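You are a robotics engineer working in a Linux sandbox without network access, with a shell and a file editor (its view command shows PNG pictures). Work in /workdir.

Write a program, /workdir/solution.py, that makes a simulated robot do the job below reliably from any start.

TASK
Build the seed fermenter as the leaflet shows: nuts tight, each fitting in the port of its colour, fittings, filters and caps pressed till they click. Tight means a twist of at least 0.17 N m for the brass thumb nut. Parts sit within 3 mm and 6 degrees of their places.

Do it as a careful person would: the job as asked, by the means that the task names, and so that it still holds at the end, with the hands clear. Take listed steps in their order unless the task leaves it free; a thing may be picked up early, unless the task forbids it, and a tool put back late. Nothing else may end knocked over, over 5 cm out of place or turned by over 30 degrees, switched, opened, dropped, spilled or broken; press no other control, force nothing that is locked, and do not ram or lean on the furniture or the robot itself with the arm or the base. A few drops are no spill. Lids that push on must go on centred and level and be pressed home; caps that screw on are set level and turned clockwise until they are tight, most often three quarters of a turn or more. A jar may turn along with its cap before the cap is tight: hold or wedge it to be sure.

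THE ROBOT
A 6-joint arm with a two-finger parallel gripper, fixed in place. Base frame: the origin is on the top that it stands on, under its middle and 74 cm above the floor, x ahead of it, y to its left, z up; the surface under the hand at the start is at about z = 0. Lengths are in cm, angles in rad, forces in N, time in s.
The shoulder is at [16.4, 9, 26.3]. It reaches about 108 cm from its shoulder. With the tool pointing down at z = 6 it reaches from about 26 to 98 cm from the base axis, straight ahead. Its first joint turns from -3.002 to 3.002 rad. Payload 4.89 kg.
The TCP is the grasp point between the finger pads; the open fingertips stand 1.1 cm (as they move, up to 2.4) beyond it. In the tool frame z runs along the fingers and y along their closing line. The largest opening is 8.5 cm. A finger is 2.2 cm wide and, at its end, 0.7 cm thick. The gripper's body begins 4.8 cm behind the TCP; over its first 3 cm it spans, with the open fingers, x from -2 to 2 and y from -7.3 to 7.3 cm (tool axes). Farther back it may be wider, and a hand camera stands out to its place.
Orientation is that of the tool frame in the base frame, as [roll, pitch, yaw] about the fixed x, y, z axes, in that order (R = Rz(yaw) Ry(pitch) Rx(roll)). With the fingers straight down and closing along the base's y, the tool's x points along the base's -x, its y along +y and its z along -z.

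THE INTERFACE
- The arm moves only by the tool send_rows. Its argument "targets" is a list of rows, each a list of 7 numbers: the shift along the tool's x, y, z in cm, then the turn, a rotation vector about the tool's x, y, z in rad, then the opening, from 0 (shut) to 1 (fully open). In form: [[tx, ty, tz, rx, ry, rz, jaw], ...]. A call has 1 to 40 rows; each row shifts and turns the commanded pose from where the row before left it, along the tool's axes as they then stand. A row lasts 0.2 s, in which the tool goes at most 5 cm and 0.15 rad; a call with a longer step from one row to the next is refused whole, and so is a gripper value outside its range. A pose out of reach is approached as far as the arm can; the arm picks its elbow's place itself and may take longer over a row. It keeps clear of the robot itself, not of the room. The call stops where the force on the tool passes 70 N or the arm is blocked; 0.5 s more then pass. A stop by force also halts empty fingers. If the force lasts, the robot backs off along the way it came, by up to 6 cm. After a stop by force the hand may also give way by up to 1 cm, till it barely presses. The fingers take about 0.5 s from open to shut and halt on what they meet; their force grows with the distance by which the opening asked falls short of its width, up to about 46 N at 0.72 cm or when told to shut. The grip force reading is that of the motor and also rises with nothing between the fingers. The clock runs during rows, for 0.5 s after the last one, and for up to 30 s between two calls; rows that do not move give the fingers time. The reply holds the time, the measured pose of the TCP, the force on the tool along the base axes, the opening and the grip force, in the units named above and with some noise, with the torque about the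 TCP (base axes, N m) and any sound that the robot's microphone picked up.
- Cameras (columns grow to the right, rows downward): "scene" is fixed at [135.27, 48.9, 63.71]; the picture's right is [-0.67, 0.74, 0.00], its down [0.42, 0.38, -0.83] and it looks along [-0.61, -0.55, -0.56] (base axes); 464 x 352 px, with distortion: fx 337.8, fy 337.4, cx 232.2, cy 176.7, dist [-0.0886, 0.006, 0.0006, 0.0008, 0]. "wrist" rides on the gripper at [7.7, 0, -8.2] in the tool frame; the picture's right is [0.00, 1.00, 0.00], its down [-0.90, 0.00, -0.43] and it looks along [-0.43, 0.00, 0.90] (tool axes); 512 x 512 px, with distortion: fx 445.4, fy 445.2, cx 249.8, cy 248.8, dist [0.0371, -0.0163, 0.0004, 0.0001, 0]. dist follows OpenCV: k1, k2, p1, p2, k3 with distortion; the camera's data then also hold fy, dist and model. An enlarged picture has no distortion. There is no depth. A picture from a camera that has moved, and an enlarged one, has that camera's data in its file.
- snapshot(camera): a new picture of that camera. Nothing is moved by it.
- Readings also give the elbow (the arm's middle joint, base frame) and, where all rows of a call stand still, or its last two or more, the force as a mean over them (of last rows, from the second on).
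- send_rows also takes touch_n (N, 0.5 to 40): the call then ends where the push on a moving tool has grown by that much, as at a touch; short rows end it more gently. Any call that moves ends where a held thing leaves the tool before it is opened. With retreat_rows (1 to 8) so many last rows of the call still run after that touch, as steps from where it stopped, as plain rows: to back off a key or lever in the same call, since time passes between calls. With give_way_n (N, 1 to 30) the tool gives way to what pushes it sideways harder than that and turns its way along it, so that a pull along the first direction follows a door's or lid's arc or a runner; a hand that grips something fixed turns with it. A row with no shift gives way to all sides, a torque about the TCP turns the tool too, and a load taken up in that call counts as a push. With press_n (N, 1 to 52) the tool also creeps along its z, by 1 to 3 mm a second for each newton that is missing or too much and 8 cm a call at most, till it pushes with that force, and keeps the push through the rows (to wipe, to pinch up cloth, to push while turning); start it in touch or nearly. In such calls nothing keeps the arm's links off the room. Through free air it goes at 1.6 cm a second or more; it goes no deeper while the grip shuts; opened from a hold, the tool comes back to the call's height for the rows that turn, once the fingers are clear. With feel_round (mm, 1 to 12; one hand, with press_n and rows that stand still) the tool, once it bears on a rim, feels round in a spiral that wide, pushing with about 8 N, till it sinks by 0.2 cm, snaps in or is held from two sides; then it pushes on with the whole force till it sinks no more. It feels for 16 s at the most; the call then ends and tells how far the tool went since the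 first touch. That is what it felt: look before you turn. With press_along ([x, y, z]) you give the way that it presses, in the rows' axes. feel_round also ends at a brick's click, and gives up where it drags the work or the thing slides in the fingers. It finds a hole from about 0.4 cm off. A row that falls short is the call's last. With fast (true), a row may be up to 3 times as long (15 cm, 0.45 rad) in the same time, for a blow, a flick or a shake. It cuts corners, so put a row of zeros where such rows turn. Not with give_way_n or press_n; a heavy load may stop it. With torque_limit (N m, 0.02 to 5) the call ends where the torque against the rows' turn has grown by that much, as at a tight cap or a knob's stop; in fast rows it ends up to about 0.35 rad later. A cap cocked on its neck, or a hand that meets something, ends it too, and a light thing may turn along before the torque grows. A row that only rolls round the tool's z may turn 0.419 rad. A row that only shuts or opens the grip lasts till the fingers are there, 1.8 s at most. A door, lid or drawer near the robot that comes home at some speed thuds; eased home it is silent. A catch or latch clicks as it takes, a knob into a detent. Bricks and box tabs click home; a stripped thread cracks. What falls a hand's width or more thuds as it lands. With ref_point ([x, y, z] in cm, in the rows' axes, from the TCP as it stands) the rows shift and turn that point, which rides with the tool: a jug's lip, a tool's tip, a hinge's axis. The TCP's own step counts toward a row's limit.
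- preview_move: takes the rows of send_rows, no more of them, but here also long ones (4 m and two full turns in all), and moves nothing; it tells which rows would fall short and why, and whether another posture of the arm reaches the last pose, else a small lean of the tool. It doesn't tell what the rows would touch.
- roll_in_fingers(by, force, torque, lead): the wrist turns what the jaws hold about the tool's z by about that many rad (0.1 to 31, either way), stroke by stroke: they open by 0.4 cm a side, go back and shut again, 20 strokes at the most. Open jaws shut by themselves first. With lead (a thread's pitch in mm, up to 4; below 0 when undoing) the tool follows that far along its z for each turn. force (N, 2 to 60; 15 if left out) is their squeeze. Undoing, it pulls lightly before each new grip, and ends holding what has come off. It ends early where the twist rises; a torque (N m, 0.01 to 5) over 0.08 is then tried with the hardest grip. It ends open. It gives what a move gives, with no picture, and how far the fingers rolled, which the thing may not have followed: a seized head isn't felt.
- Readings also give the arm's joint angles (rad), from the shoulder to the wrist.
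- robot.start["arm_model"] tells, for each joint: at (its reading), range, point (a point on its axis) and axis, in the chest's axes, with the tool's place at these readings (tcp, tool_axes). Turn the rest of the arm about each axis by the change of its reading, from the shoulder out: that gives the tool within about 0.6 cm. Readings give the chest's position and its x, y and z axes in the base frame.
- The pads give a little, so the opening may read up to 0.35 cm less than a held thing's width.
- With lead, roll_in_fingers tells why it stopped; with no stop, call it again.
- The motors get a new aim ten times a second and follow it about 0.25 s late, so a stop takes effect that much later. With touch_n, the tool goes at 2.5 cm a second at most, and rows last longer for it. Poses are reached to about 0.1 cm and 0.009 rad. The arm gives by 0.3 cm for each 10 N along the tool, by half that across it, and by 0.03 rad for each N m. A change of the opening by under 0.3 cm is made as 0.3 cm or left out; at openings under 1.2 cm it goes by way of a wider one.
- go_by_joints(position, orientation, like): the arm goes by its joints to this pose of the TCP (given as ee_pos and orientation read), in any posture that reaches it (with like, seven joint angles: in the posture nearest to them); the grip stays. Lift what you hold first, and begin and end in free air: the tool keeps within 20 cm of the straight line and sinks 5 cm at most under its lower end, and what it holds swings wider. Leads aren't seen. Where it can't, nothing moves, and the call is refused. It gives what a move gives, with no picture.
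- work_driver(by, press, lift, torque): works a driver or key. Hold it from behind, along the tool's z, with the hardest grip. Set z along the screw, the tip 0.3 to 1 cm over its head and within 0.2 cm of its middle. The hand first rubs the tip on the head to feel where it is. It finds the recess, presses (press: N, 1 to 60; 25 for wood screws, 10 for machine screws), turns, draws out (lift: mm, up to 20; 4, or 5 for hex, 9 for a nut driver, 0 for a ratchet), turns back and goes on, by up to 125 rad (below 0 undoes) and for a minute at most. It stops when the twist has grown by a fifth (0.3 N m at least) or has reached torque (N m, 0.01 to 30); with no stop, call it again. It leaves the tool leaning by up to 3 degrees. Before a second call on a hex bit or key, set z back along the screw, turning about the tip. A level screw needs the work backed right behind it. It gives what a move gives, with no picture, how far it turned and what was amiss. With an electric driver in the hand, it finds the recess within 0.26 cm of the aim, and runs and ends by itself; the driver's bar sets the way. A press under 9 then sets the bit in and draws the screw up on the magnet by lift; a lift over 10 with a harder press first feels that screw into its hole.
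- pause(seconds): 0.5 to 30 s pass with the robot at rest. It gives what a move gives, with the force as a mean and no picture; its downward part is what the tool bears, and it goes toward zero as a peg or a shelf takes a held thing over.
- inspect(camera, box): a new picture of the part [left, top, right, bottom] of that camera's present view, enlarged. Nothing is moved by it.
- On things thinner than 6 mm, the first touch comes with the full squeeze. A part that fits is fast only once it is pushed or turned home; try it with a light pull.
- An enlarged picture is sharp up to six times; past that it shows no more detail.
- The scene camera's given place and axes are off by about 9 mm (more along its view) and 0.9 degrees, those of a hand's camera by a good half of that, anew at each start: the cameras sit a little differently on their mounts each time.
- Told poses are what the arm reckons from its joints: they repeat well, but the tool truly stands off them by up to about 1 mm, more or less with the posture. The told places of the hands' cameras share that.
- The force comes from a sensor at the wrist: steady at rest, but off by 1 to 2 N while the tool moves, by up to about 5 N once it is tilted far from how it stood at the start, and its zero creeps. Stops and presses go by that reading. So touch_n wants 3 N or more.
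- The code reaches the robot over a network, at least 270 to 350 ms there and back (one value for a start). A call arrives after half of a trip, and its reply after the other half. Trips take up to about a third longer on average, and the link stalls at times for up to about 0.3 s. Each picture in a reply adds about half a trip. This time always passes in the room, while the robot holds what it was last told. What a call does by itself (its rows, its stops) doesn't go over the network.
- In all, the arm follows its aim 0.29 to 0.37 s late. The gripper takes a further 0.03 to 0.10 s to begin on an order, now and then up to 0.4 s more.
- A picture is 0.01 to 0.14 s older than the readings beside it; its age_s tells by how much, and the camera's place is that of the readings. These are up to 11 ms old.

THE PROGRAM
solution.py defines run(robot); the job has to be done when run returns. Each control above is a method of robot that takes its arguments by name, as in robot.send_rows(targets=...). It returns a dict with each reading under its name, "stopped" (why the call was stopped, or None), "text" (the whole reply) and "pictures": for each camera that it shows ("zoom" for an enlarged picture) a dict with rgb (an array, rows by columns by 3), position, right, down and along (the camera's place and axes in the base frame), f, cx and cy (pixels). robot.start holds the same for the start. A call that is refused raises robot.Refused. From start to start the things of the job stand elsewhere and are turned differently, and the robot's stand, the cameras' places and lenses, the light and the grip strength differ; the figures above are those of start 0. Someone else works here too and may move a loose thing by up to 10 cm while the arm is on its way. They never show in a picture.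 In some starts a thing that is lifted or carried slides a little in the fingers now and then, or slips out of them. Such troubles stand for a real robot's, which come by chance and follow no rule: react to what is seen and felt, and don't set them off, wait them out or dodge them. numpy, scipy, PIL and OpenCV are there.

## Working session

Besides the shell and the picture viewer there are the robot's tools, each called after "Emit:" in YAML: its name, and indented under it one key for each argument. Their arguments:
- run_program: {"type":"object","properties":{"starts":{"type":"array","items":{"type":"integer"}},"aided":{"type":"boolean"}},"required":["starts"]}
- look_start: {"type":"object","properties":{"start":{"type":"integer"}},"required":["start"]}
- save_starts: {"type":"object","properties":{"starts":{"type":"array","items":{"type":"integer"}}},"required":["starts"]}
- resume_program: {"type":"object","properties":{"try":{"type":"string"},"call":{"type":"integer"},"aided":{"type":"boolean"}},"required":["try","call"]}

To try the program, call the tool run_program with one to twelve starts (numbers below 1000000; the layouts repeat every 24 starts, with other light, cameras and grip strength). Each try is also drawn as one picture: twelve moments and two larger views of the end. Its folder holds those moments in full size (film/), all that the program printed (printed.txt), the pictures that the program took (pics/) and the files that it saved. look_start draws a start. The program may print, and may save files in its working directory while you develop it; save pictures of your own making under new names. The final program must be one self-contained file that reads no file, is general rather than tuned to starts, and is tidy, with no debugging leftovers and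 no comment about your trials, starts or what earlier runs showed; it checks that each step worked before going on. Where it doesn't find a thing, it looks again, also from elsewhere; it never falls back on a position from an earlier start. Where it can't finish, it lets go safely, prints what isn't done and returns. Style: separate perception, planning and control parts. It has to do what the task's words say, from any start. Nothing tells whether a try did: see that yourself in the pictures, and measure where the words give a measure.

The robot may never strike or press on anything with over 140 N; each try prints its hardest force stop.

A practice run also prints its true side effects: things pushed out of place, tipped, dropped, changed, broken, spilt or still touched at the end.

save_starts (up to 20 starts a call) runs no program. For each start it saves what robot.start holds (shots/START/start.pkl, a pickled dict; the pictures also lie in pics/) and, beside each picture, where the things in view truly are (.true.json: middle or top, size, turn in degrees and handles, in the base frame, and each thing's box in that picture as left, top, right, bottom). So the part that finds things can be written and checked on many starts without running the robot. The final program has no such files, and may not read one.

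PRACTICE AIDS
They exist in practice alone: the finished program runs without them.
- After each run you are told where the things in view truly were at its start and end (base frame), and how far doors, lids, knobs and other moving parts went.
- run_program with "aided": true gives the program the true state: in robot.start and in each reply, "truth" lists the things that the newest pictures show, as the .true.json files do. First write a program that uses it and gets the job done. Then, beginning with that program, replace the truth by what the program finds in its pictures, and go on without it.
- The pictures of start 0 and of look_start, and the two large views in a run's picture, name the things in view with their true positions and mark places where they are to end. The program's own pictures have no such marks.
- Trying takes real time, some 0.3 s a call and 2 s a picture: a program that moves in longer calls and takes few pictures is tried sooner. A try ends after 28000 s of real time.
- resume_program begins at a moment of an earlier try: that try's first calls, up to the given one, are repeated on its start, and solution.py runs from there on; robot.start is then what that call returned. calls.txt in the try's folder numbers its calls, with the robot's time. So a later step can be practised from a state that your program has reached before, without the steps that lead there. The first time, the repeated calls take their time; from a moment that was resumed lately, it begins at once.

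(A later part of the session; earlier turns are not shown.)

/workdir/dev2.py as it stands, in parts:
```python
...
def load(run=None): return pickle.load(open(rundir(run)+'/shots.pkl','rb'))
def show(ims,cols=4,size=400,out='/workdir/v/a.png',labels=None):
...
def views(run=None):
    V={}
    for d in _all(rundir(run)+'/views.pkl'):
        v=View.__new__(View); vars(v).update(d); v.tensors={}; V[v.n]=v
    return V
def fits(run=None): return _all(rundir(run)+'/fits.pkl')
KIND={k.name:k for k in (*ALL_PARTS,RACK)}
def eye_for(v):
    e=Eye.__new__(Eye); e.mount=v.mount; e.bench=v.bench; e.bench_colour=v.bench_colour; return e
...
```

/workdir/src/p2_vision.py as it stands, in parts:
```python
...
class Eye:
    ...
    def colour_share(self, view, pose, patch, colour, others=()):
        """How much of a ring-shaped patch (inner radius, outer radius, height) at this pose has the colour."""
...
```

```bash
cd /workdir && cat src/p6_build.py src/devtail.py; cat lg.sh ed.py dev2.py idstat.py
```

```text
# ------------------------------------------------------------------------------------------------
# The job
# ------------------------------------------------------------------------------------------------

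NUT_TORQUE = 0.25
SEATED = 0.3
ATTEMPTS = 5


class Builder:
    """Puts the parts in their places, in the leaflet's order."""

    def __init__(self, robot):
        self.shop = Workshop(robot)
        self.arm, self.eye, self.planner = self.shop.arm, self.shop.eye, self.shop.planner
        self.rest_pose = self.arm.pose
        self.ports = self.taken_from = None

    def steps(self):
        """The leaflet, as (what is done, the part, its seat)."""
        thing = self.shop.thing
        vessel, plate = thing(VESSEL), thing(PLATE)

        def on(holder, height, entry, x=0.0, y=0.0):
            return Seat(holder, frame((x, y, height)), entry)

        nuts = [(nut, on(plate, PLATE_THICKNESS, 1.05, *stud))
                for nut, stud in zip([other for other in self.shop.things if other.kind is NUT], STUDS)]
        return [
            *[(self.thread_on, thing(kind), on(vessel, COLLAR + height, SPINDLE_TOP - COLLAR - height))
              for kind, height in ((TURBINE, 0), (SLEEVE, 2.4), (IMPELLER, 4.4))],
            (self.click_in, thing(SPINDLE_CAP), on(vessel, COLLAR + 6.8, 0.8)),
            (self.lay_on, thing(SEAL), on(vessel, RIM - 0.6, 0.6)),
            (self.lay_on, plate, on(vessel, POST_TOP, STUD_TOP - POST_TOP)),
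            *[(self.screw_on, *nut) for nut in nuts],
            *[(self.tighten, *nut) for nut in nuts[::-1] + nuts[:0:-1]],
            *[(self.click_in, thing(kind), on(plate, PLATE_THICKNESS, -kind.bottom, *self.ports[kind]))
              for kind in PORT_FITTINGS],
            (self.click_in, thing(CONDENSER), on(plate, BOSS_TOP, 1.2)),
            *[(self.click_in, thing(kind), on(thing(holder), holder.top - 0.9, 0.9))
              for kind, holder in ((SAMPLE_CAP, SAMPLE_PIPE), (INLET_FILTER, SPARGER), (EXHAUST_FILTER, CONDENSER))]]

    # Taking a part to its seat

    def choose_grasp(self, part, seat):
        """The tool's pose in the part's frame that suits both ends best. Turns the seat to match."""
        lowest = 0.0 if seat.entry < 3 or part.kind.rest else max(seat.entry - 3.8, 0)
        choice = self.planner.grasp(part, seat.pose, (lowest, lowest + 1.5, seat.entry + HOVER), self.arm.roll)
        if choice is None:
            raise Trouble(f'there is no way to take the {part.kind.name}')
        seat.local = seat.local @ upright((0, 0, 0), choice[1])
        return choice[0]

    def pick(self, part, grasp):
        shop, arm, kind = self.shop, self.arm, part.kind
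        arm.grip(kind.width + 2 * PLAY)
        shop.travel(moved(part.pose @ grasp, APPROACH * UP))
        views = [shop.look_at(part, 1.2)]
        shop.remeasure(part, views, 1.0)
        arm.settle(moved(part.pose @ grasp, (kind.top - kind.grip + 0.6) * UP))
        if arm.follow([part.pose @ grasp], 0.4, touch_n=6):
            raise Missing(part)
        views.append(shop.look_at(part, 0.5))
        shop.remeasure(part, views, 0.3, 0.3)
        arm.grip(0)
        if abs(arm.opening - kind.width + 0.15) > 0.4:
            raise Missing(part)
        shop.load = part, inverse(views[-1].tool) @ part.pose
        self.taken_from = Seat(Thing(kind, part.pose), np.eye(4), max(-kind.bottom, 0))
        arm.shift(max(2.5, 1.5 - kind.bottom) * UP, 1.0)
        shop.measure_load()

    def tool_over(self, seat, height):
        """The tool's pose that holds the load this high over the seat."""
        return seat.pose @ frame(height * UP) @ inverse(self.shop.load[1])

    def load_height(self, seat):
        self.shop.check_grip()
        return seat.height(self.arm.pose @ self.shop.load[1])

    def line_up(self, seat):
        """Brings the load just over the seat, till a picture shows the two in line."""
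        part = self.shop.load[0]
        for _ in range(3):
            self.arm.settle(self.tool_over(seat, seat.entry + 0.6))
            self.shop.measure_load()
            error = inverse(seat.pose) @ part.pose
            if norm(apply(error, part.kind.bottom * UP)[:2]) < 0.07 and norm(lean_of(error)) < 0.012:
                break

    def fetch(self, part, seat):
        """Picks the part up and lines it up over its seat. The plate would hide the vessel, which is seen first."""
        shop = self.shop
        if part.kind is PLATE:
            shop.face(shop.base.middle, 30, 0.0, 0.3)
            shop.remeasure(shop.base, [shop.look_at(shop.base)], 1.0)
        self.pick(part, self.choose_grasp(part, seat))
        shop.travel(self.tool_over(seat, seat.entry + HOVER))
        shop.measure_load()
        if part.kind is not PLATE:
            mouth = apply(seat.pose, (seat.entry + part.kind.bottom - 1) * UP)
            shop.remeasure(shop.base, [self.eye.look(mouth, 3), self.eye.look()], 1.0)
        self.line_up(seat)

    def lower(self, seat, height, stride, touch):
        """Lowers the load to this height over the seat, or till it touches. Returns the height that it got to."""
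        self.arm.follow([self.tool_over(seat, height)], stride, touch_n=touch)
        return self.load_height(seat)

    def let_go(self):
        part, held = self.shop.load
        self.shop.load, part.pose = None, self.arm.pose @ held
        self.arm.grip(part.kind.width + 0.8)
        self.arm.shift(APPROACH * UP, 1.5)

    def check_seated(self, part, seat, allowance=SEATED):
        part.mounted = True
        if self.shop.gauge(part, seat) > allowance:
            part.mounted = False
            raise Trouble(f'the {part.kind.name} does not sit down')

    # The kinds of step

    def thread_on(self, part, seat):
        """Takes a part down the spindle as far as the hand goes into the vessel, and lets it slide home."""
        self.fetch(part, seat)
        if self.lower(seat, seat.entry - 0.8, 0.2, 7) > seat.entry - 0.4:
            raise Trouble(f'the {part.kind.name} does not go on the spindle')
        stack = [self.shop.thing(kind) for kind in (TURBINE, SLEEVE, IMPELLER)]
        heights = np.arange(seat.entry - 1, 0, -0.2)
        clear = [self.planner.room_over(self.tool_over(seat, height), [0], part.kind.width + 0.8, stack) > 0.3
                 for height in heights]
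        if clear[0]:
            self.lower(seat, heights[np.argmin(clear + [False]) - 1], 0.4, 8)
        self.let_go()
        part.pose = seat.pose
        self.check_seated(part, seat)

    def lay_on(self, part, seat):
        self.fetch(part, seat)
        if self.lower(seat, -0.2, 0.15, 5) > seat.entry - 0.25:
            raise Trouble(f'the {part.kind.name} does not go on')
        self.let_go()
        self.check_seated(part, seat)

    def click_in(self, part, seat):
        """Presses a part home: in the grip as far as that holds, and then from above."""
        arm = self.arm
        if not part.mounted:
            self.fetch(part, seat)
            arm.clicked = False
            if seat.entry < 3 or self.lower(seat, seat.entry - 0.8, 0.2, 6) < seat.entry - 0.6:
                self.lower(seat, 0.1, 0.2 if seat.entry < 3 else 0.4, 6)
            for _ in range(3):
                if self.load_height(seat) > 0.35 and not arm.clicked:
                    arm.feel_in()
            if self.load_height(seat) > 0.5 and not arm.clicked:
                raise Trouble(f'the {part.kind.name} does not go in')
            arm.press(26)
            self.let_go()
            self.check_seated(part, seat, 0.6)
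        if not arm.clicked:
            self.press_from_above(part)
        self.check_seated(part, seat)
        if not arm.clicked:
            raise Trouble(f'the {part.kind.name} does not click')

    def press_from_above(self, part):
        arm = self.arm
        arm.grip(0)
        pose = self.planner.stance(apply(part.pose, (part.kind.top + fingertip(0)) * UP), 0, [part], arm.roll)
        self.shop.travel(moved(pose, 1.5 * UP))
        arm.settle(moved(pose, 0.4 * UP))
        arm.follow([moved(pose, -0.4 * UP)], 0.15, touch_n=4)
        arm.press(52)
        arm.shift(2 * UP)
        arm.grip(part.kind.width + 0.8)

    def screw_on(self, nut, seat):
        """Sets a nut on its stud and runs it down to just over the plate, which one nut alone would tip."""
        if not nut.mounted:
            self.fetch(nut, seat)
            if self.lower(seat, 0.6, 0.1, 5) > seat.entry - 0.12:
                raise Trouble('a nut does not go on its stud')
            self.let_go()
            self.check_seated(nut, seat, seat.entry - 0.1)
        self.run_down(nut, seat, 0.06)

    def run_down(self, nut, seat, gap):
        """Turns the nut by long strokes with a light grip, till this gap is left under it or it is snug."""
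        arm, shop = self.arm, self.shop
        arm.grip(NUT.width + 0.9)
        shop.travel(self.planner.stance(nut.middle + APPROACH * UP, arm.opening, [nut], -WRIST_SWING))
        shop.remeasure(shop.base, [self.eye.look()], 0.5)
        for _ in range(14):
            arm.twist(-WRIST_SWING - arm.roll)
            pose = frame(apply(nut.pose, holding(NUT, 0, 0, 0)[:3, 3]), heading(yaw_of(arm.pose @ frame(axes=DOWNWARD))))
            if norm((pose - arm.pose)[:3, 3]) > 0.13:
                arm.follow([pose], 0.5, touch_n=8)
            left = shop.gauge(nut, seat) - gap
            angle = min(left / THREAD_PITCH * 2 * np.pi, 2 * WRIST_SWING)
            arm.grip(NUT.width - 0.2)
            resisted = angle > 0.5 and arm.twist(angle, THREAD_PITCH, torque_limit=0.08)
            arm.grip(NUT.width + 0.9)
            if left < THREAD_PITCH or resisted and left + gap < SEATED:
                return
        raise Trouble('a nut does not run down')

    def tighten(self, nut, seat):
        self.run_down(nut, seat, -SEATED)
        if not self.arm.tighten(NUT_TORQUE):
            raise Trouble('a nut does not get tight')
        self.arm.shift(APPROACH * UP)
        self.check_seated(nut, seat)

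    # Going through the job

    def free_hand(self):
        """Lifts the hand clear, and puts what it holds back where it was taken from."""
        shop, arm = self.shop, self.arm
        shop.check_grip()
        if shop.load:
            arm.shift(max(3, 1.5 - shop.load[0].kind.bottom) * UP, 1.0)
            shop.travel(self.tool_over(self.taken_from, self.taken_from.entry + HOVER))
            self.line_up(self.taken_from)
            self.lower(self.taken_from, -0.3, 0.3, 5)
            self.let_go()
        else:
            arm.grip(min(arm.opening + 0.8, FULL_OPENING))
            arm.shift(APPROACH * UP, 1.5)

    def recover(self, trouble):
        """Frees the hand, and looks again for whatever has gone astray."""
        astray = [trouble.thing] if isinstance(trouble, Missing) else []
        try:
            self.free_hand()
        except Missing as dropped:
            astray.append(dropped.thing)
        for thing in astray:
            self.arm.grip(FULL_OPENING)
            self.shop.find_again(thing)

    def attempt(self, action, *arguments):
        for left in reversed(range(ATTEMPTS)):
            try:
                return action(*arguments)
            except Trouble as trouble:
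                if isinstance(trouble, Lost) or not left:
                    raise
                self.recover(trouble)

    def prepare(self):
        self.arm.grip(FULL_OPENING)
        self.ports = self.shop.calibrate()
        self.shop.thing(VESSEL).mounted = True
        self.shop.survey([thing for thing in self.shop.things if thing.pose is None and thing.kind is not RACK])
        self.shop.note_rack()

    def build(self):
        steps = None
        try:
            self.attempt(self.prepare)
            steps = self.steps()
            while steps:
                self.attempt(*steps[0])
                steps.pop(0)
            print('The fermenter is built.')
        except Trouble as trouble:
            left = ', '.join(dict.fromkeys(part.kind.name for _, part, _ in steps)) if steps else 'all parts'
            print(f'Stopped, as {trouble}. Not done: {left}.')
        try:
            self.free_hand()
            self.shop.travel(moved(self.rest_pose, 5 * UP))
        except Trouble as trouble:
            print(f'The hand could not be taken clear: {trouble}.')


def run(robot):
    Builder(robot).build()


# ================= DEV ONLY =================
import pickle, time, json, os, glob, traceback
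np.set_printoptions(suppress=True, linewidth=200, precision=3)
LOG = open('log.txt', 'a')
DEV = dict(calls=0, views=[], fits=[], t0=time.time(), job=None)
CFG = json.load(open('/workdir/cfg.json'))
def log(*a): print(f"[{DEV['calls']}|{time.time() - DEV['t0']:.0f}]", *a, file=LOG, flush=True)
def p6(T): return np.r_[T[:3, 3], np.degrees(lean_of(T)[:2]), np.degrees(yaw_of(T))]
def d6(a, b): return np.r_[(b - a)[:3, 3], np.degrees(turn_between(a, b))]
def shape_name(s): return next((k.name for k in ALL_PARTS if s in (k.shape, k.whole)), '?')
class Spy:
    def __init__(s, robot): s.robot, s.start, s.Refused = robot, robot.start, robot.Refused
    def __getattr__(s, name):
        def call(**kw):
            r = getattr(s.robot, name)(**kw); DEV['calls'] += 1
            if r.get('truth'): DEV['truth'] = r['truth']; DEV.setdefault('all', {}).update({(t['name'], round(t['centre'][0] / 3), round(t['centre'][1] / 3)): t for t in r['truth'] if 'centre' in t})
            if name in ('inspect', 'snapshot') and 'heard' in r['text']: log('    heard in picture', r['text'].partition('heard')[2][:40])
            if name not in ('inspect', 'snapshot'):
                opts = {k: v for k, v in kw.items() if k not in ('targets', 'press_along')}
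                rows = np.array(kw.get('targets', [[0] * 7]))
                extra = [l for l in r['text'].split('\n') if l.split(':')[0] not in ('t', 'ee_pos', 'orientation', 'force', 'ft_torque', 'opening', 'grip_force', 'joint angles', 'elbow', 'chest position', 'chest axes', 'mean force', "joints allow a turn about the tool's z of") and l.strip()]
                if opts or extra or r['stopped'] or CFG.get('all') or abs(r['force'][2]) > 5:
                    log('   ', name, len(rows), rows[:, :3].sum(0), opts, '-> z %.2f' % r['ee_pos'][2], 'F', r.get('mean force', r['force']), 'T', r['ft_torque'], 'o', r['opening'], 'g', r['grip_force'], (r['stopped'] or '')[:70], [e for e in extra if not e.startswith('stopped')] or '')
            return r
        return call
def patch(cls, name):
    old = getattr(cls, name)
    def deco(f):
        setattr(cls, name, lambda *a, **k: f(old, *a, **k))
    return deco
@patch(Eye, 'look')
def _(old, s, *a, **k):
    v = old(s, *a, **k); v.n = DEV['calls']
    pickle.dump(dict(rgb=v.rgb, opening=v.opening, focal=v.focal, centre=v.centre, size=v.size, tool=v.tool, n=v.n, mount=s.mount, bench_colour=s.bench_colour, bench=s.bench), open('views.pkl', 'ab'))
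    return v
@patch(Eye, 'fit')
def _(old, s, shape, pose, views, spread, spans=None, others=(), *a, **k):
    P, q = old(s, shape, pose, views, spread, spans, others, *a, **k)
    pickle.dump(dict(name=shape_name(shape), whole=any(k.whole is shape for k in ALL_PARTS), start=pose, pose=P, q=q, views=[v.n for v in views], others=[(o.kind.name, o.pose) for o in others], mount=s.mount), open('fits.pkl', 'ab'))
    if not DEV.get('quiet'): log('    fit', shape_name(shape), [v.n for v in views], 'q %.2f' % q, 'd', d6(pose, P), 'at', p6(P))
    return P, q
@patch(Workshop, 'identify')
def _(old, s, kind, position, *a):
    DEV['quiet'] = True; t, q = old(s, kind, position, *a); DEV['quiet'] = False
    d = [norm(np.array(x['centre'][:2]) - t.pose[:2, 3]) for x in DEV.get('all', {}).values() if kind.name in x['name']]
    log('  identify', kind.name, position[:2], '->', t.pose[:2, 3], 'q %.2f' % q, 'off %.1f' % min(d) if d else ''); return t, q
@patch(Eye, 'calibrate')
def _(old, s, *a):
    DEV['quiet'] = True; poses, q = old(s, *a); DEV['quiet'] = False
    log('  calibrate', d6(np.eye(4), inverse(MOUNT) @ s.mount), [p6(p) for p in poses], 'q %.2f' % q); return poses, q
@patch(Builder, 'choose_grasp')
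def _(old, s, thing, *a):
    t = time.time(); r = old(s, thing, *a); T = thing.pose @ r
    log('  grasp', thing.kind.name, 'yaw %.0f tilt %.0f' % (np.degrees(np.arctan2(-T[0, 1], T[1, 1])), np.degrees(np.arccos(min(1, -T[2, 2])))), '%.1fs' % (time.time() - t)); return r
@patch(Workshop, 'gauge')
def _(old, s, thing, seat):
    r = old(s, thing, seat)
    tr = [(t['centre'], t.get('foot_top_z'), t.get('tilt')) for t in DEV.get('truth', []) if thing.kind.name.split()[-1] in t['name'] and 'centre' in t and norm(np.array(t['centre'][:2]) - thing.pose[:2, 3]) < 1.5]
    log('  gauge', thing.kind.name, '%.2f' % r, tr or ''); return r
@patch(Builder, 'lower')
def _(old, s, seat, height, *a):
    r = old(s, seat, height, *a); log('  lower to %.2f got %.2f' % (height, r)); return r
@patch(Trouble, '__init__')
def _(old, s, *a): old(s, *a); log('!! TROUBLE', *a)
class Halt(BaseException): pass
def checkpoint(job, tag):
    sh = job.shop
    st = dict(things=[{k: v for k, v in vars(t).items() if k != 'kind'} for t in sh.things], eye={k: v for k, v in vars(job.eye).items() if k not in ('robot', 'arm')},
              arm={k: v for k, v in vars(job.arm).items() if k not in ('robot', 'reply')}, ports={k.name: v for k, v in job.ports.items()},
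              load=sh.load and (sh.things.index(sh.load[0]), sh.load[1]), start=DEV['start'], tag=tag, step=DEV.get('step', 0), taken_from=job.taken_from and job.taken_from.pose)
    pickle.dump(st, open('ck%04d.pkl' % DEV['calls'], 'wb')); log('== CHECKPOINT', tag, 'real %.0fs' % (time.time() - DEV['t0']), 't', job.arm.reply['t'])
@patch(Builder, 'attempt')
def _(old, s, action, *a):
    if not a: return None if DEV.get('state') else old(s, action)
    DEV['step'] = DEV.get('step', -1) + 1
    if DEV['step'] < DEV.get('state', {}).get('step', 0) or DEV['step'] in CFG.get('skip', []): return
    checkpoint(s, '%d %s %s' % (DEV['step'], action.__name__, a[0].kind.name))
    if CFG.get('stop') == DEV['step']: raise Halt()
    return old(s, action, *a)
@patch(Builder, '__init__')
def _(old, s, robot):
    st = DEV.get('state')
    if st: now, robot.start = robot.start, st['start']
    old(s, robot); DEV['job'] = s
    if st:
        for t, d in zip(s.shop.things, st['things']): vars(t).update(d)
        vars(s.eye).update(st['eye']); s.arm.reply = now; vars(s.arm).update(st['arm'])
        s.ports = {k: st['ports'][k.name] for k in PORT_FITTINGS}
        s.shop.load = st['load'] and (s.shop.things[st['load'][0]], st['load'][1])
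_run = run
def run(robot):
    robot = Spy(robot); DEV['start'] = robot.start
    if robot.start['t'] > 0:
        run_no, call = CFG['resume']
        DEV['state'] = pickle.load(open('/workdir/runs/' + run_no + '/ck%04d.pkl' % call, 'rb')); DEV['start'] = DEV['state']['start']; DEV['calls'] = call
    try:
        if CFG.get('script'):
            job = Builder(robot); exec(open('/workdir/' + CFG['script']).read(), {**globals(), 'job': job, 'robot': robot})
        else: _run(robot)
    except Halt: log('halted')
    except Exception: log(''.join(l for l in traceback.format_exc().splitlines(True) if '^^' not in l and 'old' not in l)[-900:]); print('EXC')
    log('TRUTH', [(t['name'], t.get('centre')) for t in DEV.get('truth', [])])
    log('END real %.0fs' % (time.time() - DEV['t0']))
#!/bin/bash
# lg.sh run[_start] [grep pattern] : compact log
cd /workdir; r=${1%%_*}; s=${1#*_}; [ "$s" = "$1" ] && s='*'
for d in runs/$(printf %03d $r)_start$s; do echo "## $d"
grep -E "${2:-.}" $d/log.txt | sed -E 's/ +/ /g; s/\[ /[/g; s/ \]/]/g' | cut -c1-${W:-230}; done
def sub(path, old, new, count=1):
    path='/workdir/src/'+path; s=open(path).read()
    assert old in s, (path, old[:60])
    open(path,'w').write(s.replace(old,new) if count==0 else s.replace(old,new,count))
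def between(path, a, b, new):
    """replace from the start of a up to (not including) b"""
    path='/workdir/src/'+path; s=open(path).read()
    i=s.index(a); j=s.index(b,i+1) if b else len(s)
    open(path,'w').write(s[:i]+new+s[j:])
import pickle,glob,time,os,sys,json
import numpy as np,cv2
np.set_printoptions(suppress=True,linewidth=200,precision=3)
for f in sorted(glob.glob('/workdir/src/p[0-9]*.py')): exec(compile(open(f).read(),f,'exec'))
def last(k=1): return sorted(glob.glob('/workdir/runs/*'))[-k]
def rundir(run=None): return last() if run is None else glob.glob('/workdir/runs/%03d_*'%run)[0] if isinstance(run,int) else '/workdir/runs/%03d_start%d'%run if isinstance(run,tuple) else run
def load(run=None): return pickle.load(open(rundir(run)+'/shots.pkl','rb'))
def show(ims,cols=4,size=400,out='/workdir/v/a.png',labels=None):
    rows=(len(ims)+cols-1)//cols
    M=np.zeros((rows*size,cols*size,3),np.uint8)
    for k,i in enumerate(ims):
        if isinstance(i,dict): i=i['rgb']
        if hasattr(i,'rgb'): i=i.rgb
        s=size/max(i.shape[:2]); i=cv2.resize(np.ascontiguousarray(i),None,fx=s,fy=s,interpolation=cv2.INTER_AREA if s<1 else cv2.INTER_CUBIC)[:size,:size].copy()
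        if labels: cv2.putText(i,str(labels[k]),(3,14),0,0.45,(255,255,0),1)
        M[k//cols*size:k//cols*size+i.shape[0],k%cols*size:k%cols*size+i.shape[1]]=i
    cv2.imwrite(out,M[...,::-1])
def overlay(eye,shape,pose,view,others=()):
    s=Sight(view,shape,lambda x:np.linalg.inv(eye.camera(view))@pose,eye.veil(view,others))
    im=cv2.resize(view.rgb,None,fx=2,fy=2,interpolation=cv2.INTER_CUBIC)
    if s.linearise(np.zeros(1)):
        o,w=s.offsets(0.02)
        for u,o,w,sc in zip(s.at,o,w,s.scale):
            cv2.circle(im,tuple(np.round((u*2+0.5)*8).astype(int)),20,(0,255,0) if w>0.3 and abs(o)<max(1.3/sc,0.02) else (255,0,255),-1,cv2.LINE_AA,3)
    return im
def _all(path):
    out=[]
    with open(path,'rb') as f:
        while True:
            try: out.append(pickle.load(f))
            except EOFError: return out
def views(run=None):
    V={}
    for d in _all(rundir(run)+'/views.pkl'):
        v=View.__new__(View); vars(v).update(d); v.tensors={}; V[v.n]=v
    return V
def fits(run=None): return _all(rundir(run)+'/fits.pkl')
KIND={k.name:k for k in (*ALL_PARTS,RACK)}
def eye_for(v):
    e=Eye.__new__(Eye); e.mount=v.mount; e.bench=v.bench; e.bench_colour=v.bench_colour; return e
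def show_fits(run,ns,cols=4,size=480):
    V=views(run); ims=[];L=[]
    for n in ns:
        F=[f for f in fits(run) if n in f['views'] and f['name'] in KIND]; v=V[n]
        if not F: ims.append(v.rgb); L.append(str(n)); continue
        f=F[-1] if len(F)<4 else max(F,key=lambda f:f['q']); e=eye_for(v); e.mount=f['mount']
        ims.append(overlay(e,KIND[f['name']].whole if f.get('whole') else KIND[f['name']].shape,f['pose'],v,[Thing(KIND[k],p) for k,p in f['others']])); L.append('%d %s %.2f'%(n,f['name'],f['q']))
    show(ims,cols,size,labels=L)
def job_at(run,call):
    st=pickle.load(open(rundir(run)+'/ck%04d.pkl'%call,'rb'))
    class R: start=st['start']
    s=Builder(R)
    for t, d in zip(s.shop.things, st['things']): vars(t).update(d)
    vars(s.eye).update(st['eye']); vars(s.arm).update(st['arm'])
    s.ports = {k: st['ports'][k.name] for k in PORT_FITTINGS}
    s.shop.load = st['load'] and (s.shop.things[st['load'][0]], st['load'][1])
    return s
import sys,re,glob,collections
T=collections.defaultdict(list);F=collections.defaultdict(list)
for r in sys.argv[1:]:
  for f in glob.glob('runs/%03d_*/log.txt'%int(r)):
    for l in open(f):
        m=re.search(r'identify ([a-z ]+) \[.* q ([\d.]+) ?(off ([\d.]+))?',l)
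        if m: (T if m[4] and float(m[4])<(1.4 if 'plate' in m[1] else 0.7) else F)[m[1]].append(float(m[2]))
for k in sorted(set(T)|set(F)): print(k,'true',sorted(T[k])[:7],len(T[k]),'false',sorted(F[k])[-4:],len(F[k]))
```

```bash
cd /workdir && W=150 ./lg.sh 22_2 "identify|TROUBLE|END" | head -70; W=150 ./lg.sh 22_3 "identify|TROUBLE|END" | head -80
```

```text
## runs/022_start2
[4|5] identify vessel [70.465 0.199] -> [70.589 0.224] q 0.57 off 0.8
[5|7] identify head plate [90.765 -7.701] -> [90.814 -7.711] q 0.88 off 1.7
[10|13] identify vessel [70.183 0.069] -> [70.318 0.09] q 0.61 off 1.0
[31|43] identify impeller [97.05 4.561] -> [97.129 4.57] q 0.74 off 0.2
[32|44] identify spindle cap [100.85 15.561] -> [100.933 15.577] q 0.88 off 0.2
[33|46] identify oxygen probe [56.05 -16.439] -> [55.839 -17.475] q 0.64 off 0.3
[34|46] identify inlet filter [61.85 13.861] -> [61.88 14.013] q 0.88 off 0.2
[35|48] identify sample cap [55.05 14.861] -> [55.031 14.961] q 0.87 
[36|49] identify thumb nut [57.75 -4.139] -> [57.798 -4.09] q 0.68 off 0.1
[37|50] identify thumb nut [56.75 2.861] -> [56.809 2.973] q 0.74 off 0.1
[38|51] identify exhaust filter [72.65 13.461] -> [72.881 13.181] q 0.14 
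[39|52] identify sleeve [91.85 2.361] -> [91.877 2.366] q 0.96 off 0.1
[40|54] identify turbine [73.05 13.961] -> [73.039 14.037] q 0.73 off 0.1
[43|57] identify seal ring [109.188 -2.305] -> [109.233 -2.23] q 0.93 off 0.2
[44|58] identify exhaust filter [80.988 17.295] -> [80.666 17.592] q 0.03 
[47|62] identify thumb nut [51.915 -0.455] -> [51.952 -0.359] q 0.75 off 0.2
[48|63] identify exhaust filter [45.315 8.945] -> [45.313 8.968] q 0.91 
[51|66] identify acidity probe [39.328 -23.78] -> [39.323 -23.781] q 0.81 off 0.1
[52|67] identify temperature sensor [43.433 -22.211] -> [43.467 -22.264] q 0.82 off 0.1
[53|68] identify sample pipe [51.654 -19.073] -> [51.735 -19.222] q 0.86 off 0.1
[54|69] identify condenser [47.544 -20.642] -> [47.61 -20.724] q 0.74 
[55|69] identify blanking bung [59.875 -15.934] -> [60.006 -16.191] q 0.82 off 0.1
[69|88] !! TROUBLE not found: air sparger
[72|91] END real 91s
## runs/022_start3
[4|3] identify vessel [73.101 -3.819] -> [73.156 -3.773] q 0.56 off 0.2
[5|5] identify head plate [94.101 -2.719] -> [94.195 -2.713] q 0.85 off 0.8
[10|11] identify vessel [72.937 -3.892] -> [72.95 -3.842] q 0.59 off 0.4
[17|19] identify vessel [73.282 -3.472] -> [73.349 -3.527] q 0.66 off 0.1
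[38|50] identify spindle cap [97.968 13.361] -> [98.021 13.377] q 0.77 off 0.1
[39|51] identify inlet filter [62.268 12.761] -> [62.318 12.916] q 0.86 
[40|52] identify sample cap [51.668 11.161] -> [51.46 11.594] q 0.00 
[41|53] identify thumb nut [61.068 0.061] -> [61.077 0.207] q 0.74 off 0.1
[42|55] identify exhaust filter [73.368 13.661] -> [72.985 13.732] q 0.17 
[43|56] identify exhaust filter [61.168 17.161] -> [61.334 17.333] q 0.02 
[44|57] identify exhaust filter [58.168 17.161] -> [57.694 17.421] q 0.02 
[45|58] identify sleeve [92.468 13.661] -> [92.521 13.642] q 0.88 off 0.2
[46|59] identify turbine [92.168 13.461] -> [92.224 13.512] q 0.30 off 18.9
[47|60] identify turbine [73.368 14.161] -> [73.334 14.157] q 0.74 off 0.1
[50|63] identify seal ring [110.893 2.276] -> [111.053 2.314] q 0.90 off 0.2
[51|64] identify impeller [86.993 15.576] -> [87.038 15.588] q 0.79 off 0.4
[52|65] identify thumb nut [96.093 20.076] -> [96.545 20.631] q 0.05 off 40.9
[53|66] identify thumb nut [96.093 20.076] -> [96.384 20.633] q 0.04 off 40.8
[54|67] identify exhaust filter [84.993 17.076] -> [85.257 17.403] q 0.08 
[55|68] identify exhaust filter [89.593 17.076] -> [88.743 17.127] q 0.08 
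[56|69] identify exhaust filter [80.793 17.076] -> [81.794 17.375] q 0.03 
[59|72] identify oxygen probe [48.143 -7.333] -> [48.189 -7.334] q 0.86 off 0.1
[60|73] identify sample cap [45.343 -10.633] -> [45.326 -10.753] q 0.11 
[61|74] identify sample cap [44.643 -9.733] -> [45.327 -10.747] q 0.18 
[62|75] identify sample cap [51.143 11.167] -> [51.474 11.555] q 0.00 
[63|76] identify thumb nut [51.243 5.167] -> [51.241 5.27] q 0.83 off 0.1
[64|77] identify thumb nut [33.543 -12.933] -> [33.84 -12.722] q 0.22 off 18.8
[65|77] identify thumb nut [45.543 1.767] -> [45.494 1.884] q 0.71 off 0.1
[66|78] identify exhaust filter [45.143 13.667] -> [45.148 13.731] q 0.76 
[69|82] identify acidity probe [32.219 -11.01] -> [31.024 -11.002] q 0.65 off 0.2
[70|83] identify temperature sensor [35.327 -10.083] -> [35.288 -10.093] q 0.67 off 0.2
[71|84] identify sample pipe [43.932 -8.244] -> [43.902 -8.275] q 0.49 off 0.2
[72|84] identify condenser [39.629 -9.163] -> [39.6 -9.182] q 0.62 
[73|85] identify sample cap [43.119 -8.01] -> [42.334 -7.634] q 0.17 
[76|88] identify sample pipe [43.932 -8.244] -> [43.852 -8.309] q 0.78 off 0.2
[77|89] identify blanking bung [39.629 -9.163] -> [39.629 -9.163] q 0.00 off 13.2
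[78|90] identify blanking bung [52.538 -6.405] -> [52.481 -6.475] q 0.79 off 0.2
[79|90] identify sample cap [43.626 -12.447] -> [43.497 -13.136] q 0.00 
[86|99] identify sample cap [84.099 -26.514] -> [83.897 -26.84] q 0.18 
[89|103] identify sample cap [84.345 -26.994] -> [84.07 -27.193] q 0.22 
[92|106] identify air sparger [26.721 -11.921] -> [26.612 -11.985] q 0.76 off 0.3
[93|107] identify sample cap [51.134 11.101] -> [51.457 11.483] q 0.00 
[96|112] identify sample cap [40.679 -9.3] -> [40.226 -9.43] q 0.00 
[97|113] identify sample cap [51.679 11.1] -> [51.42 11.568] q 0.00 
[97|113] !! TROUBLE not found: sample cap
[100|116] END real 116s
```

```bash
cd /workdir && python3 - <<'E'
import json,glob
for s in range(12):
    f=glob.glob(f'shots/{s}/pics/*scene*.true.json')
    if not f: f=glob.glob(f'shots/{s}/*scene*.true.json')
    d=json.load(open(f[0]))
    if s==2: print(json.dumps(d)[:1500])
E
ls shots/2 shots/2/pics
```

```text
{"time_s": 0.0, "things": [{"name": "fermenter vessel", "centre": [71.3, -0.2, 7.5], "size": [16.0, 16.0, 15.0], "yaw": 165.0, "tilt": 0, "foot_top_z": [0.0, 15.0], "box": [191, 158, 245, 227]}, {"name": "steel turbine", "centre": [73.1, 13.9, 1.2], "size": [4.2, 3.7, 2.4], "yaw": 143.0, "tilt": 0, "foot_top_z": [0.0, 2.4], "box": [242, 226, 257, 238]}, {"name": "white spacer sleeve", "centre": [92.0, 2.3, 1.0], "size": [1.5, 1.4, 2.0], "yaw": 171.0, "tilt": 0, "foot_top_z": [0.0, 2.0], "box": [165, 241, 171, 251]}, {"name": "teal impeller", "centre": [97.0, 4.4, 1.2], "size": [3.8, 4.4, 2.4], "yaw": -164.0, "tilt": 0, "foot_top_z": [0.0, 2.4], "box": [147, 252, 164, 267]}, {"name": "red seal ring", "centre": [109.4, -2.3, 0.6], "size": [10.7, 10.7, 1.2], "yaw": 147.0, "tilt": 0, "foot_top_z": [0.0, 1.2], "box": [76, 255, 122, 290]},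 {"name": "beige head plate", "centre": [91.7, -9.2, 1.7], "size": [14.4, 13.6, 3.4], "yaw": 168.0, "tilt": 0, "foot_top_z": [0.0, 3.4], "box": [123, 214, 174, 248]}, {"name": "purple spindle cap", "centre": [101.1, 15.5, 0.7], "size": [1.5, 1.5, 1.4], "yaw": 155.0, "tilt": 0, "foot_top_z": [0.0, 1.4], "box": [170, 289, 177, 298]}, {"name": "brass thumb nut", "centre": [56.9, 2.9, 0.9], "size": [2.4, 2.4, 1.7], "yaw": -155.0, "tilt": 0, "foot_top_z": [0.0, 1.7], "box": [253, 190, 261, 197]}, {"name": "brass thumb nut", "centre": [52.1, -0.5, 0.9], "size": [2.4, 2.4, 1.7], "yaw": 172.0, "tilt": 0, "foot_top_z": [0.0, 1.7], "box": [256, 180, 262, 18
shots/2:
pics
start.pkl

shots/2/pics:
000_scene.json
000_scene.png
000_scene.true.json
000_wrist.json
000_wrist.png
000_wrist.true.json
```

```bash
cd /workdir && python3 - <<'E'
from dev2 import *
V=views((22,2)); print(sorted(V))
W=views((22,3))
ims=[V[n] for n in (30,42,46,50)]+[W[n] for n in (37,40,62,68)]
show(ims,4,450,labels=[30,42,46,50,37,40,62,68])
E
```

```text
[3, 4, 5, 7, 9, 10, 12, 14, 16, 18, 20, 22, 24, 26, 28, 30, 31, 32, 33, 34, 35, 36, 37, 38, 39, 40, 42, 43, 44, 46, 47, 48, 50, 51, 52, 53, 54, 55, 57, 59, 61, 63, 65, 67, 69]
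```

View /workdir/v/a.png

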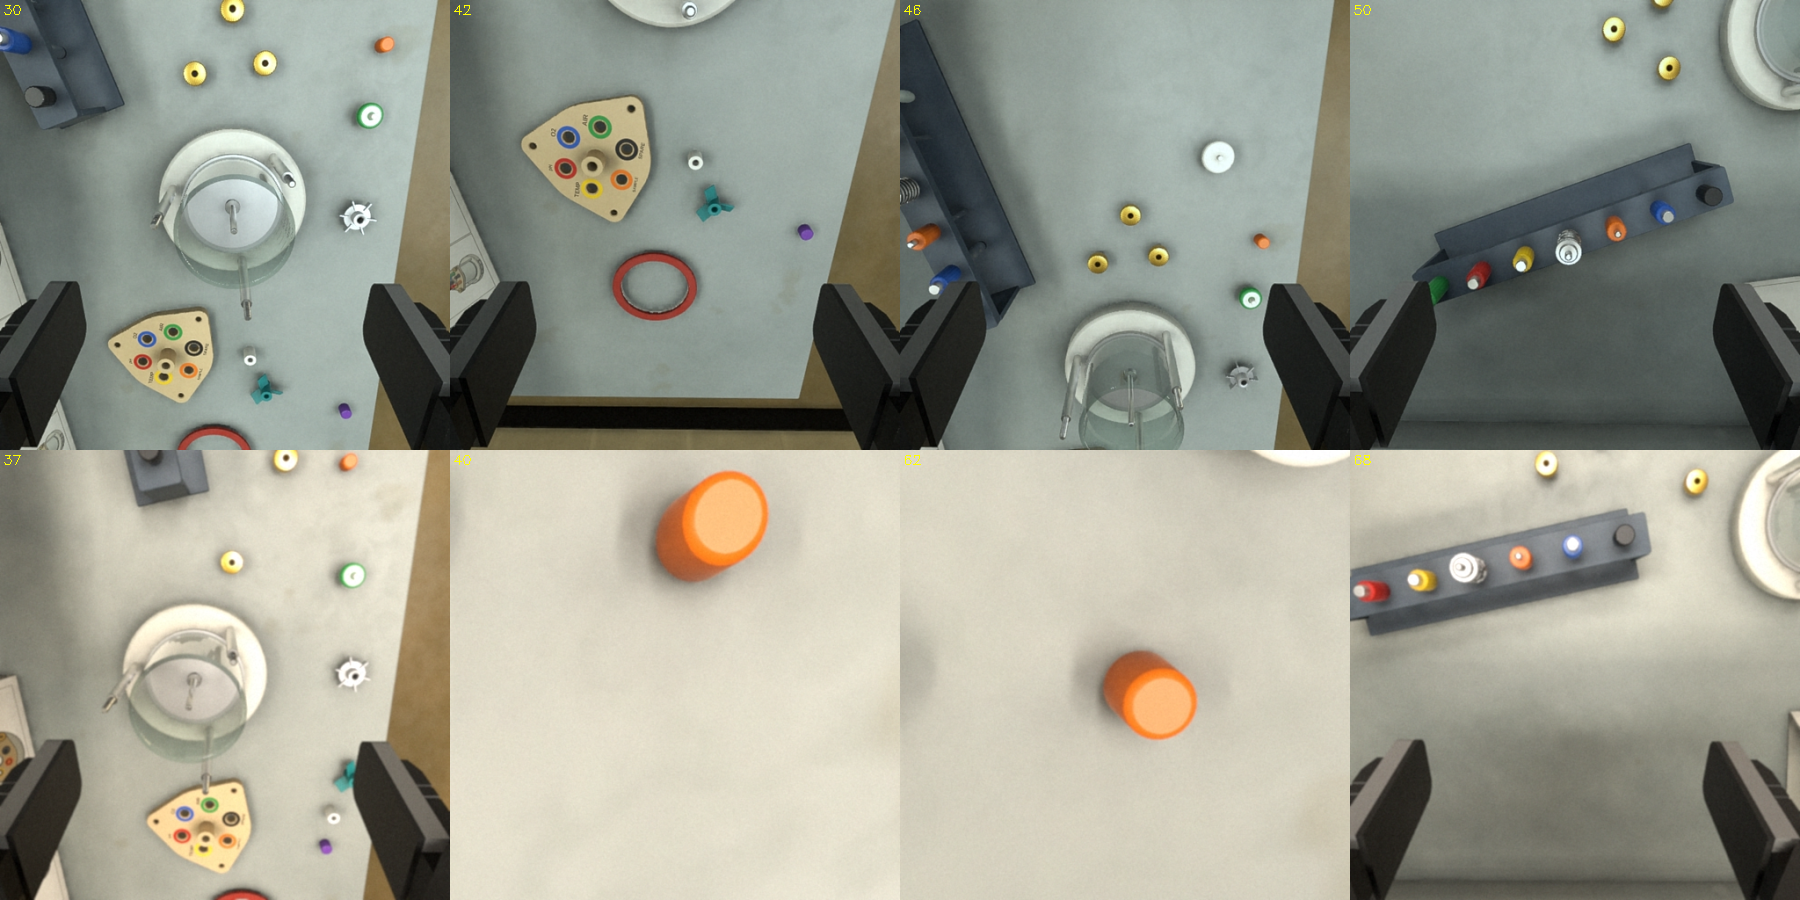

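```bash
cd /workdir && python3 - <<'E'
from dev2 import *
W=views((22,3))
v=W[62]; print(v.size, v.bench_colour, v.rgb[int(0.57*v.size[1]),int(0.58*v.size[0])], v.rgb[int(0.48*v.size[1]),int(0.52*v.size[0])], v.rgb[20,20])
# colour shares of true finds for all starts
for s in range(2,8):
    V=views((22,s)); F=fits((22,s)); out=[]
    for f in F:
        if f['name'] in KIND and f['q']>0.5 and len(f['views'])==1:
            v=V[f['views'][0]]; e=eye_for(v); k=KIND[f['name']]
            out.append('%s %.2f/%.2f'%(f['name'].split()[-1][:5],f['q'],e.colour_share(v,f['pose'],k.patch,k.colour)))
    print(s,' '.join(o for o in out if not o.startswith(('plate','vess'))))
E
```

```text
[512 512] [165. 162. 147.] [255 189 126] [165  90  49] [217 211 194]
2 impel 0.74/1.00 cap 0.88/1.00 probe 0.64/0.74 filte 0.88/0.97 cap 0.87/0.59 nut 0.68/0.98 nut 0.74/0.93 sleev 0.96/1.00 turbi 0.73/1.00 ring 0.93/1.00 nut 0.75/0.99 filte 0.91/1.00 probe 0.81/0.73 senso 0.82/0.88 pipe 0.86/1.00 conde 0.74/1.00 bung 0.82/0.69
3 cap 0.77/1.00 filte 0.86/0.87 cap 0.88/0.00 nut 0.74/0.53 sleev 0.88/1.00 turbi 0.74/1.00 turbi 0.74/1.00 ring 0.90/1.00 impel 0.79/1.00 probe 0.86/0.76 cap 0.90/0.00 nut 0.83/0.84 nut 0.71/0.62 filte 0.76/1.00 probe 0.65/0.71 senso 0.90/0.34 pipe 0.89/0.25 conde 0.62/1.00 pipe 0.78/0.73 bung 0.79/0.71 sparg 0.76/1.00 cap 0.88/0.00 cap 0.90/0.00
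4 impel 0.54/1.00 impel 0.77/1.00 filte 0.86/0.99 cap 0.89/0.07 nut 0.76/0.72 sleev 0.94/1.00 turbi 0.66/0.98 turbi 0.66/0.98 ring 0.92/1.00 cap 0.86/1.00 probe 0.82/0.76 probe 0.82/0.71 senso 0.93/0.79 pipe 0.83/0.92 conde 0.71/1.00 bung 0.74/1.00 cap 0.88/0.00 nut 0.79/0.96 nut 0.80/0.91 filte 0.87/1.00 sparg 0.79/1.00 cap 0.97/0.41
5 impel 0.78/1.00 cap 0.91/1.00 filte 0.82/1.00 cap 1.00/0.97 nut 0.73/0.62 nut 0.71/0.33 nut 0.74/0.65 nut 0.74/0.78 filte 0.88/1.00 sleev 0.95/1.00 turbi 0.52/0.99 turbi 0.79/0.99 ring 0.92/1.00 probe 0.83/0.74 probe 0.87/0.71 senso 0.87/0.77 pipe 0.88/0.96 conde 0.77/0.98 bung 0.80/1.00 sparg 0.89/1.00
6 impel 0.51/1.00 impel 0.76/1.00 cap 0.83/1.00 filte 0.86/0.99 cap 0.95/0.41 nut 0.82/0.88 nut 0.70/0.71 nut 0.70/0.19 sleev 0.93/1.00 turbi 0.50/1.00 turbi 0.77/1.00 ring 0.93/1.00 probe 0.83/0.90 probe 0.84/0.69 senso 0.88/0.78 pipe 0.85/0.78 conde 0.70/1.00 bung 0.79/0.99 nut 0.80/0.96 filte 0.88/0.99 sparg 0.90/1.00
7 impel 0.76/1.00 cap 0.83/1.00 nut 0.65/0.98 nut 0.73/0.64 nut 0.72/0.86 sleev 0.89/1.00 turbi 0.76/0.98 turbi 0.77/0.98 ring 0.94/1.00 filte 0.87/1.00 cap 0.88/0.85 filte 0.76/1.00 probe 0.84/0.74 probe 0.81/0.84 senso 0.86/0.76 sparg 0.72/0.86 pipe 0.93/0.99 conde 0.80/1.00 bung 0.81/0.79
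```

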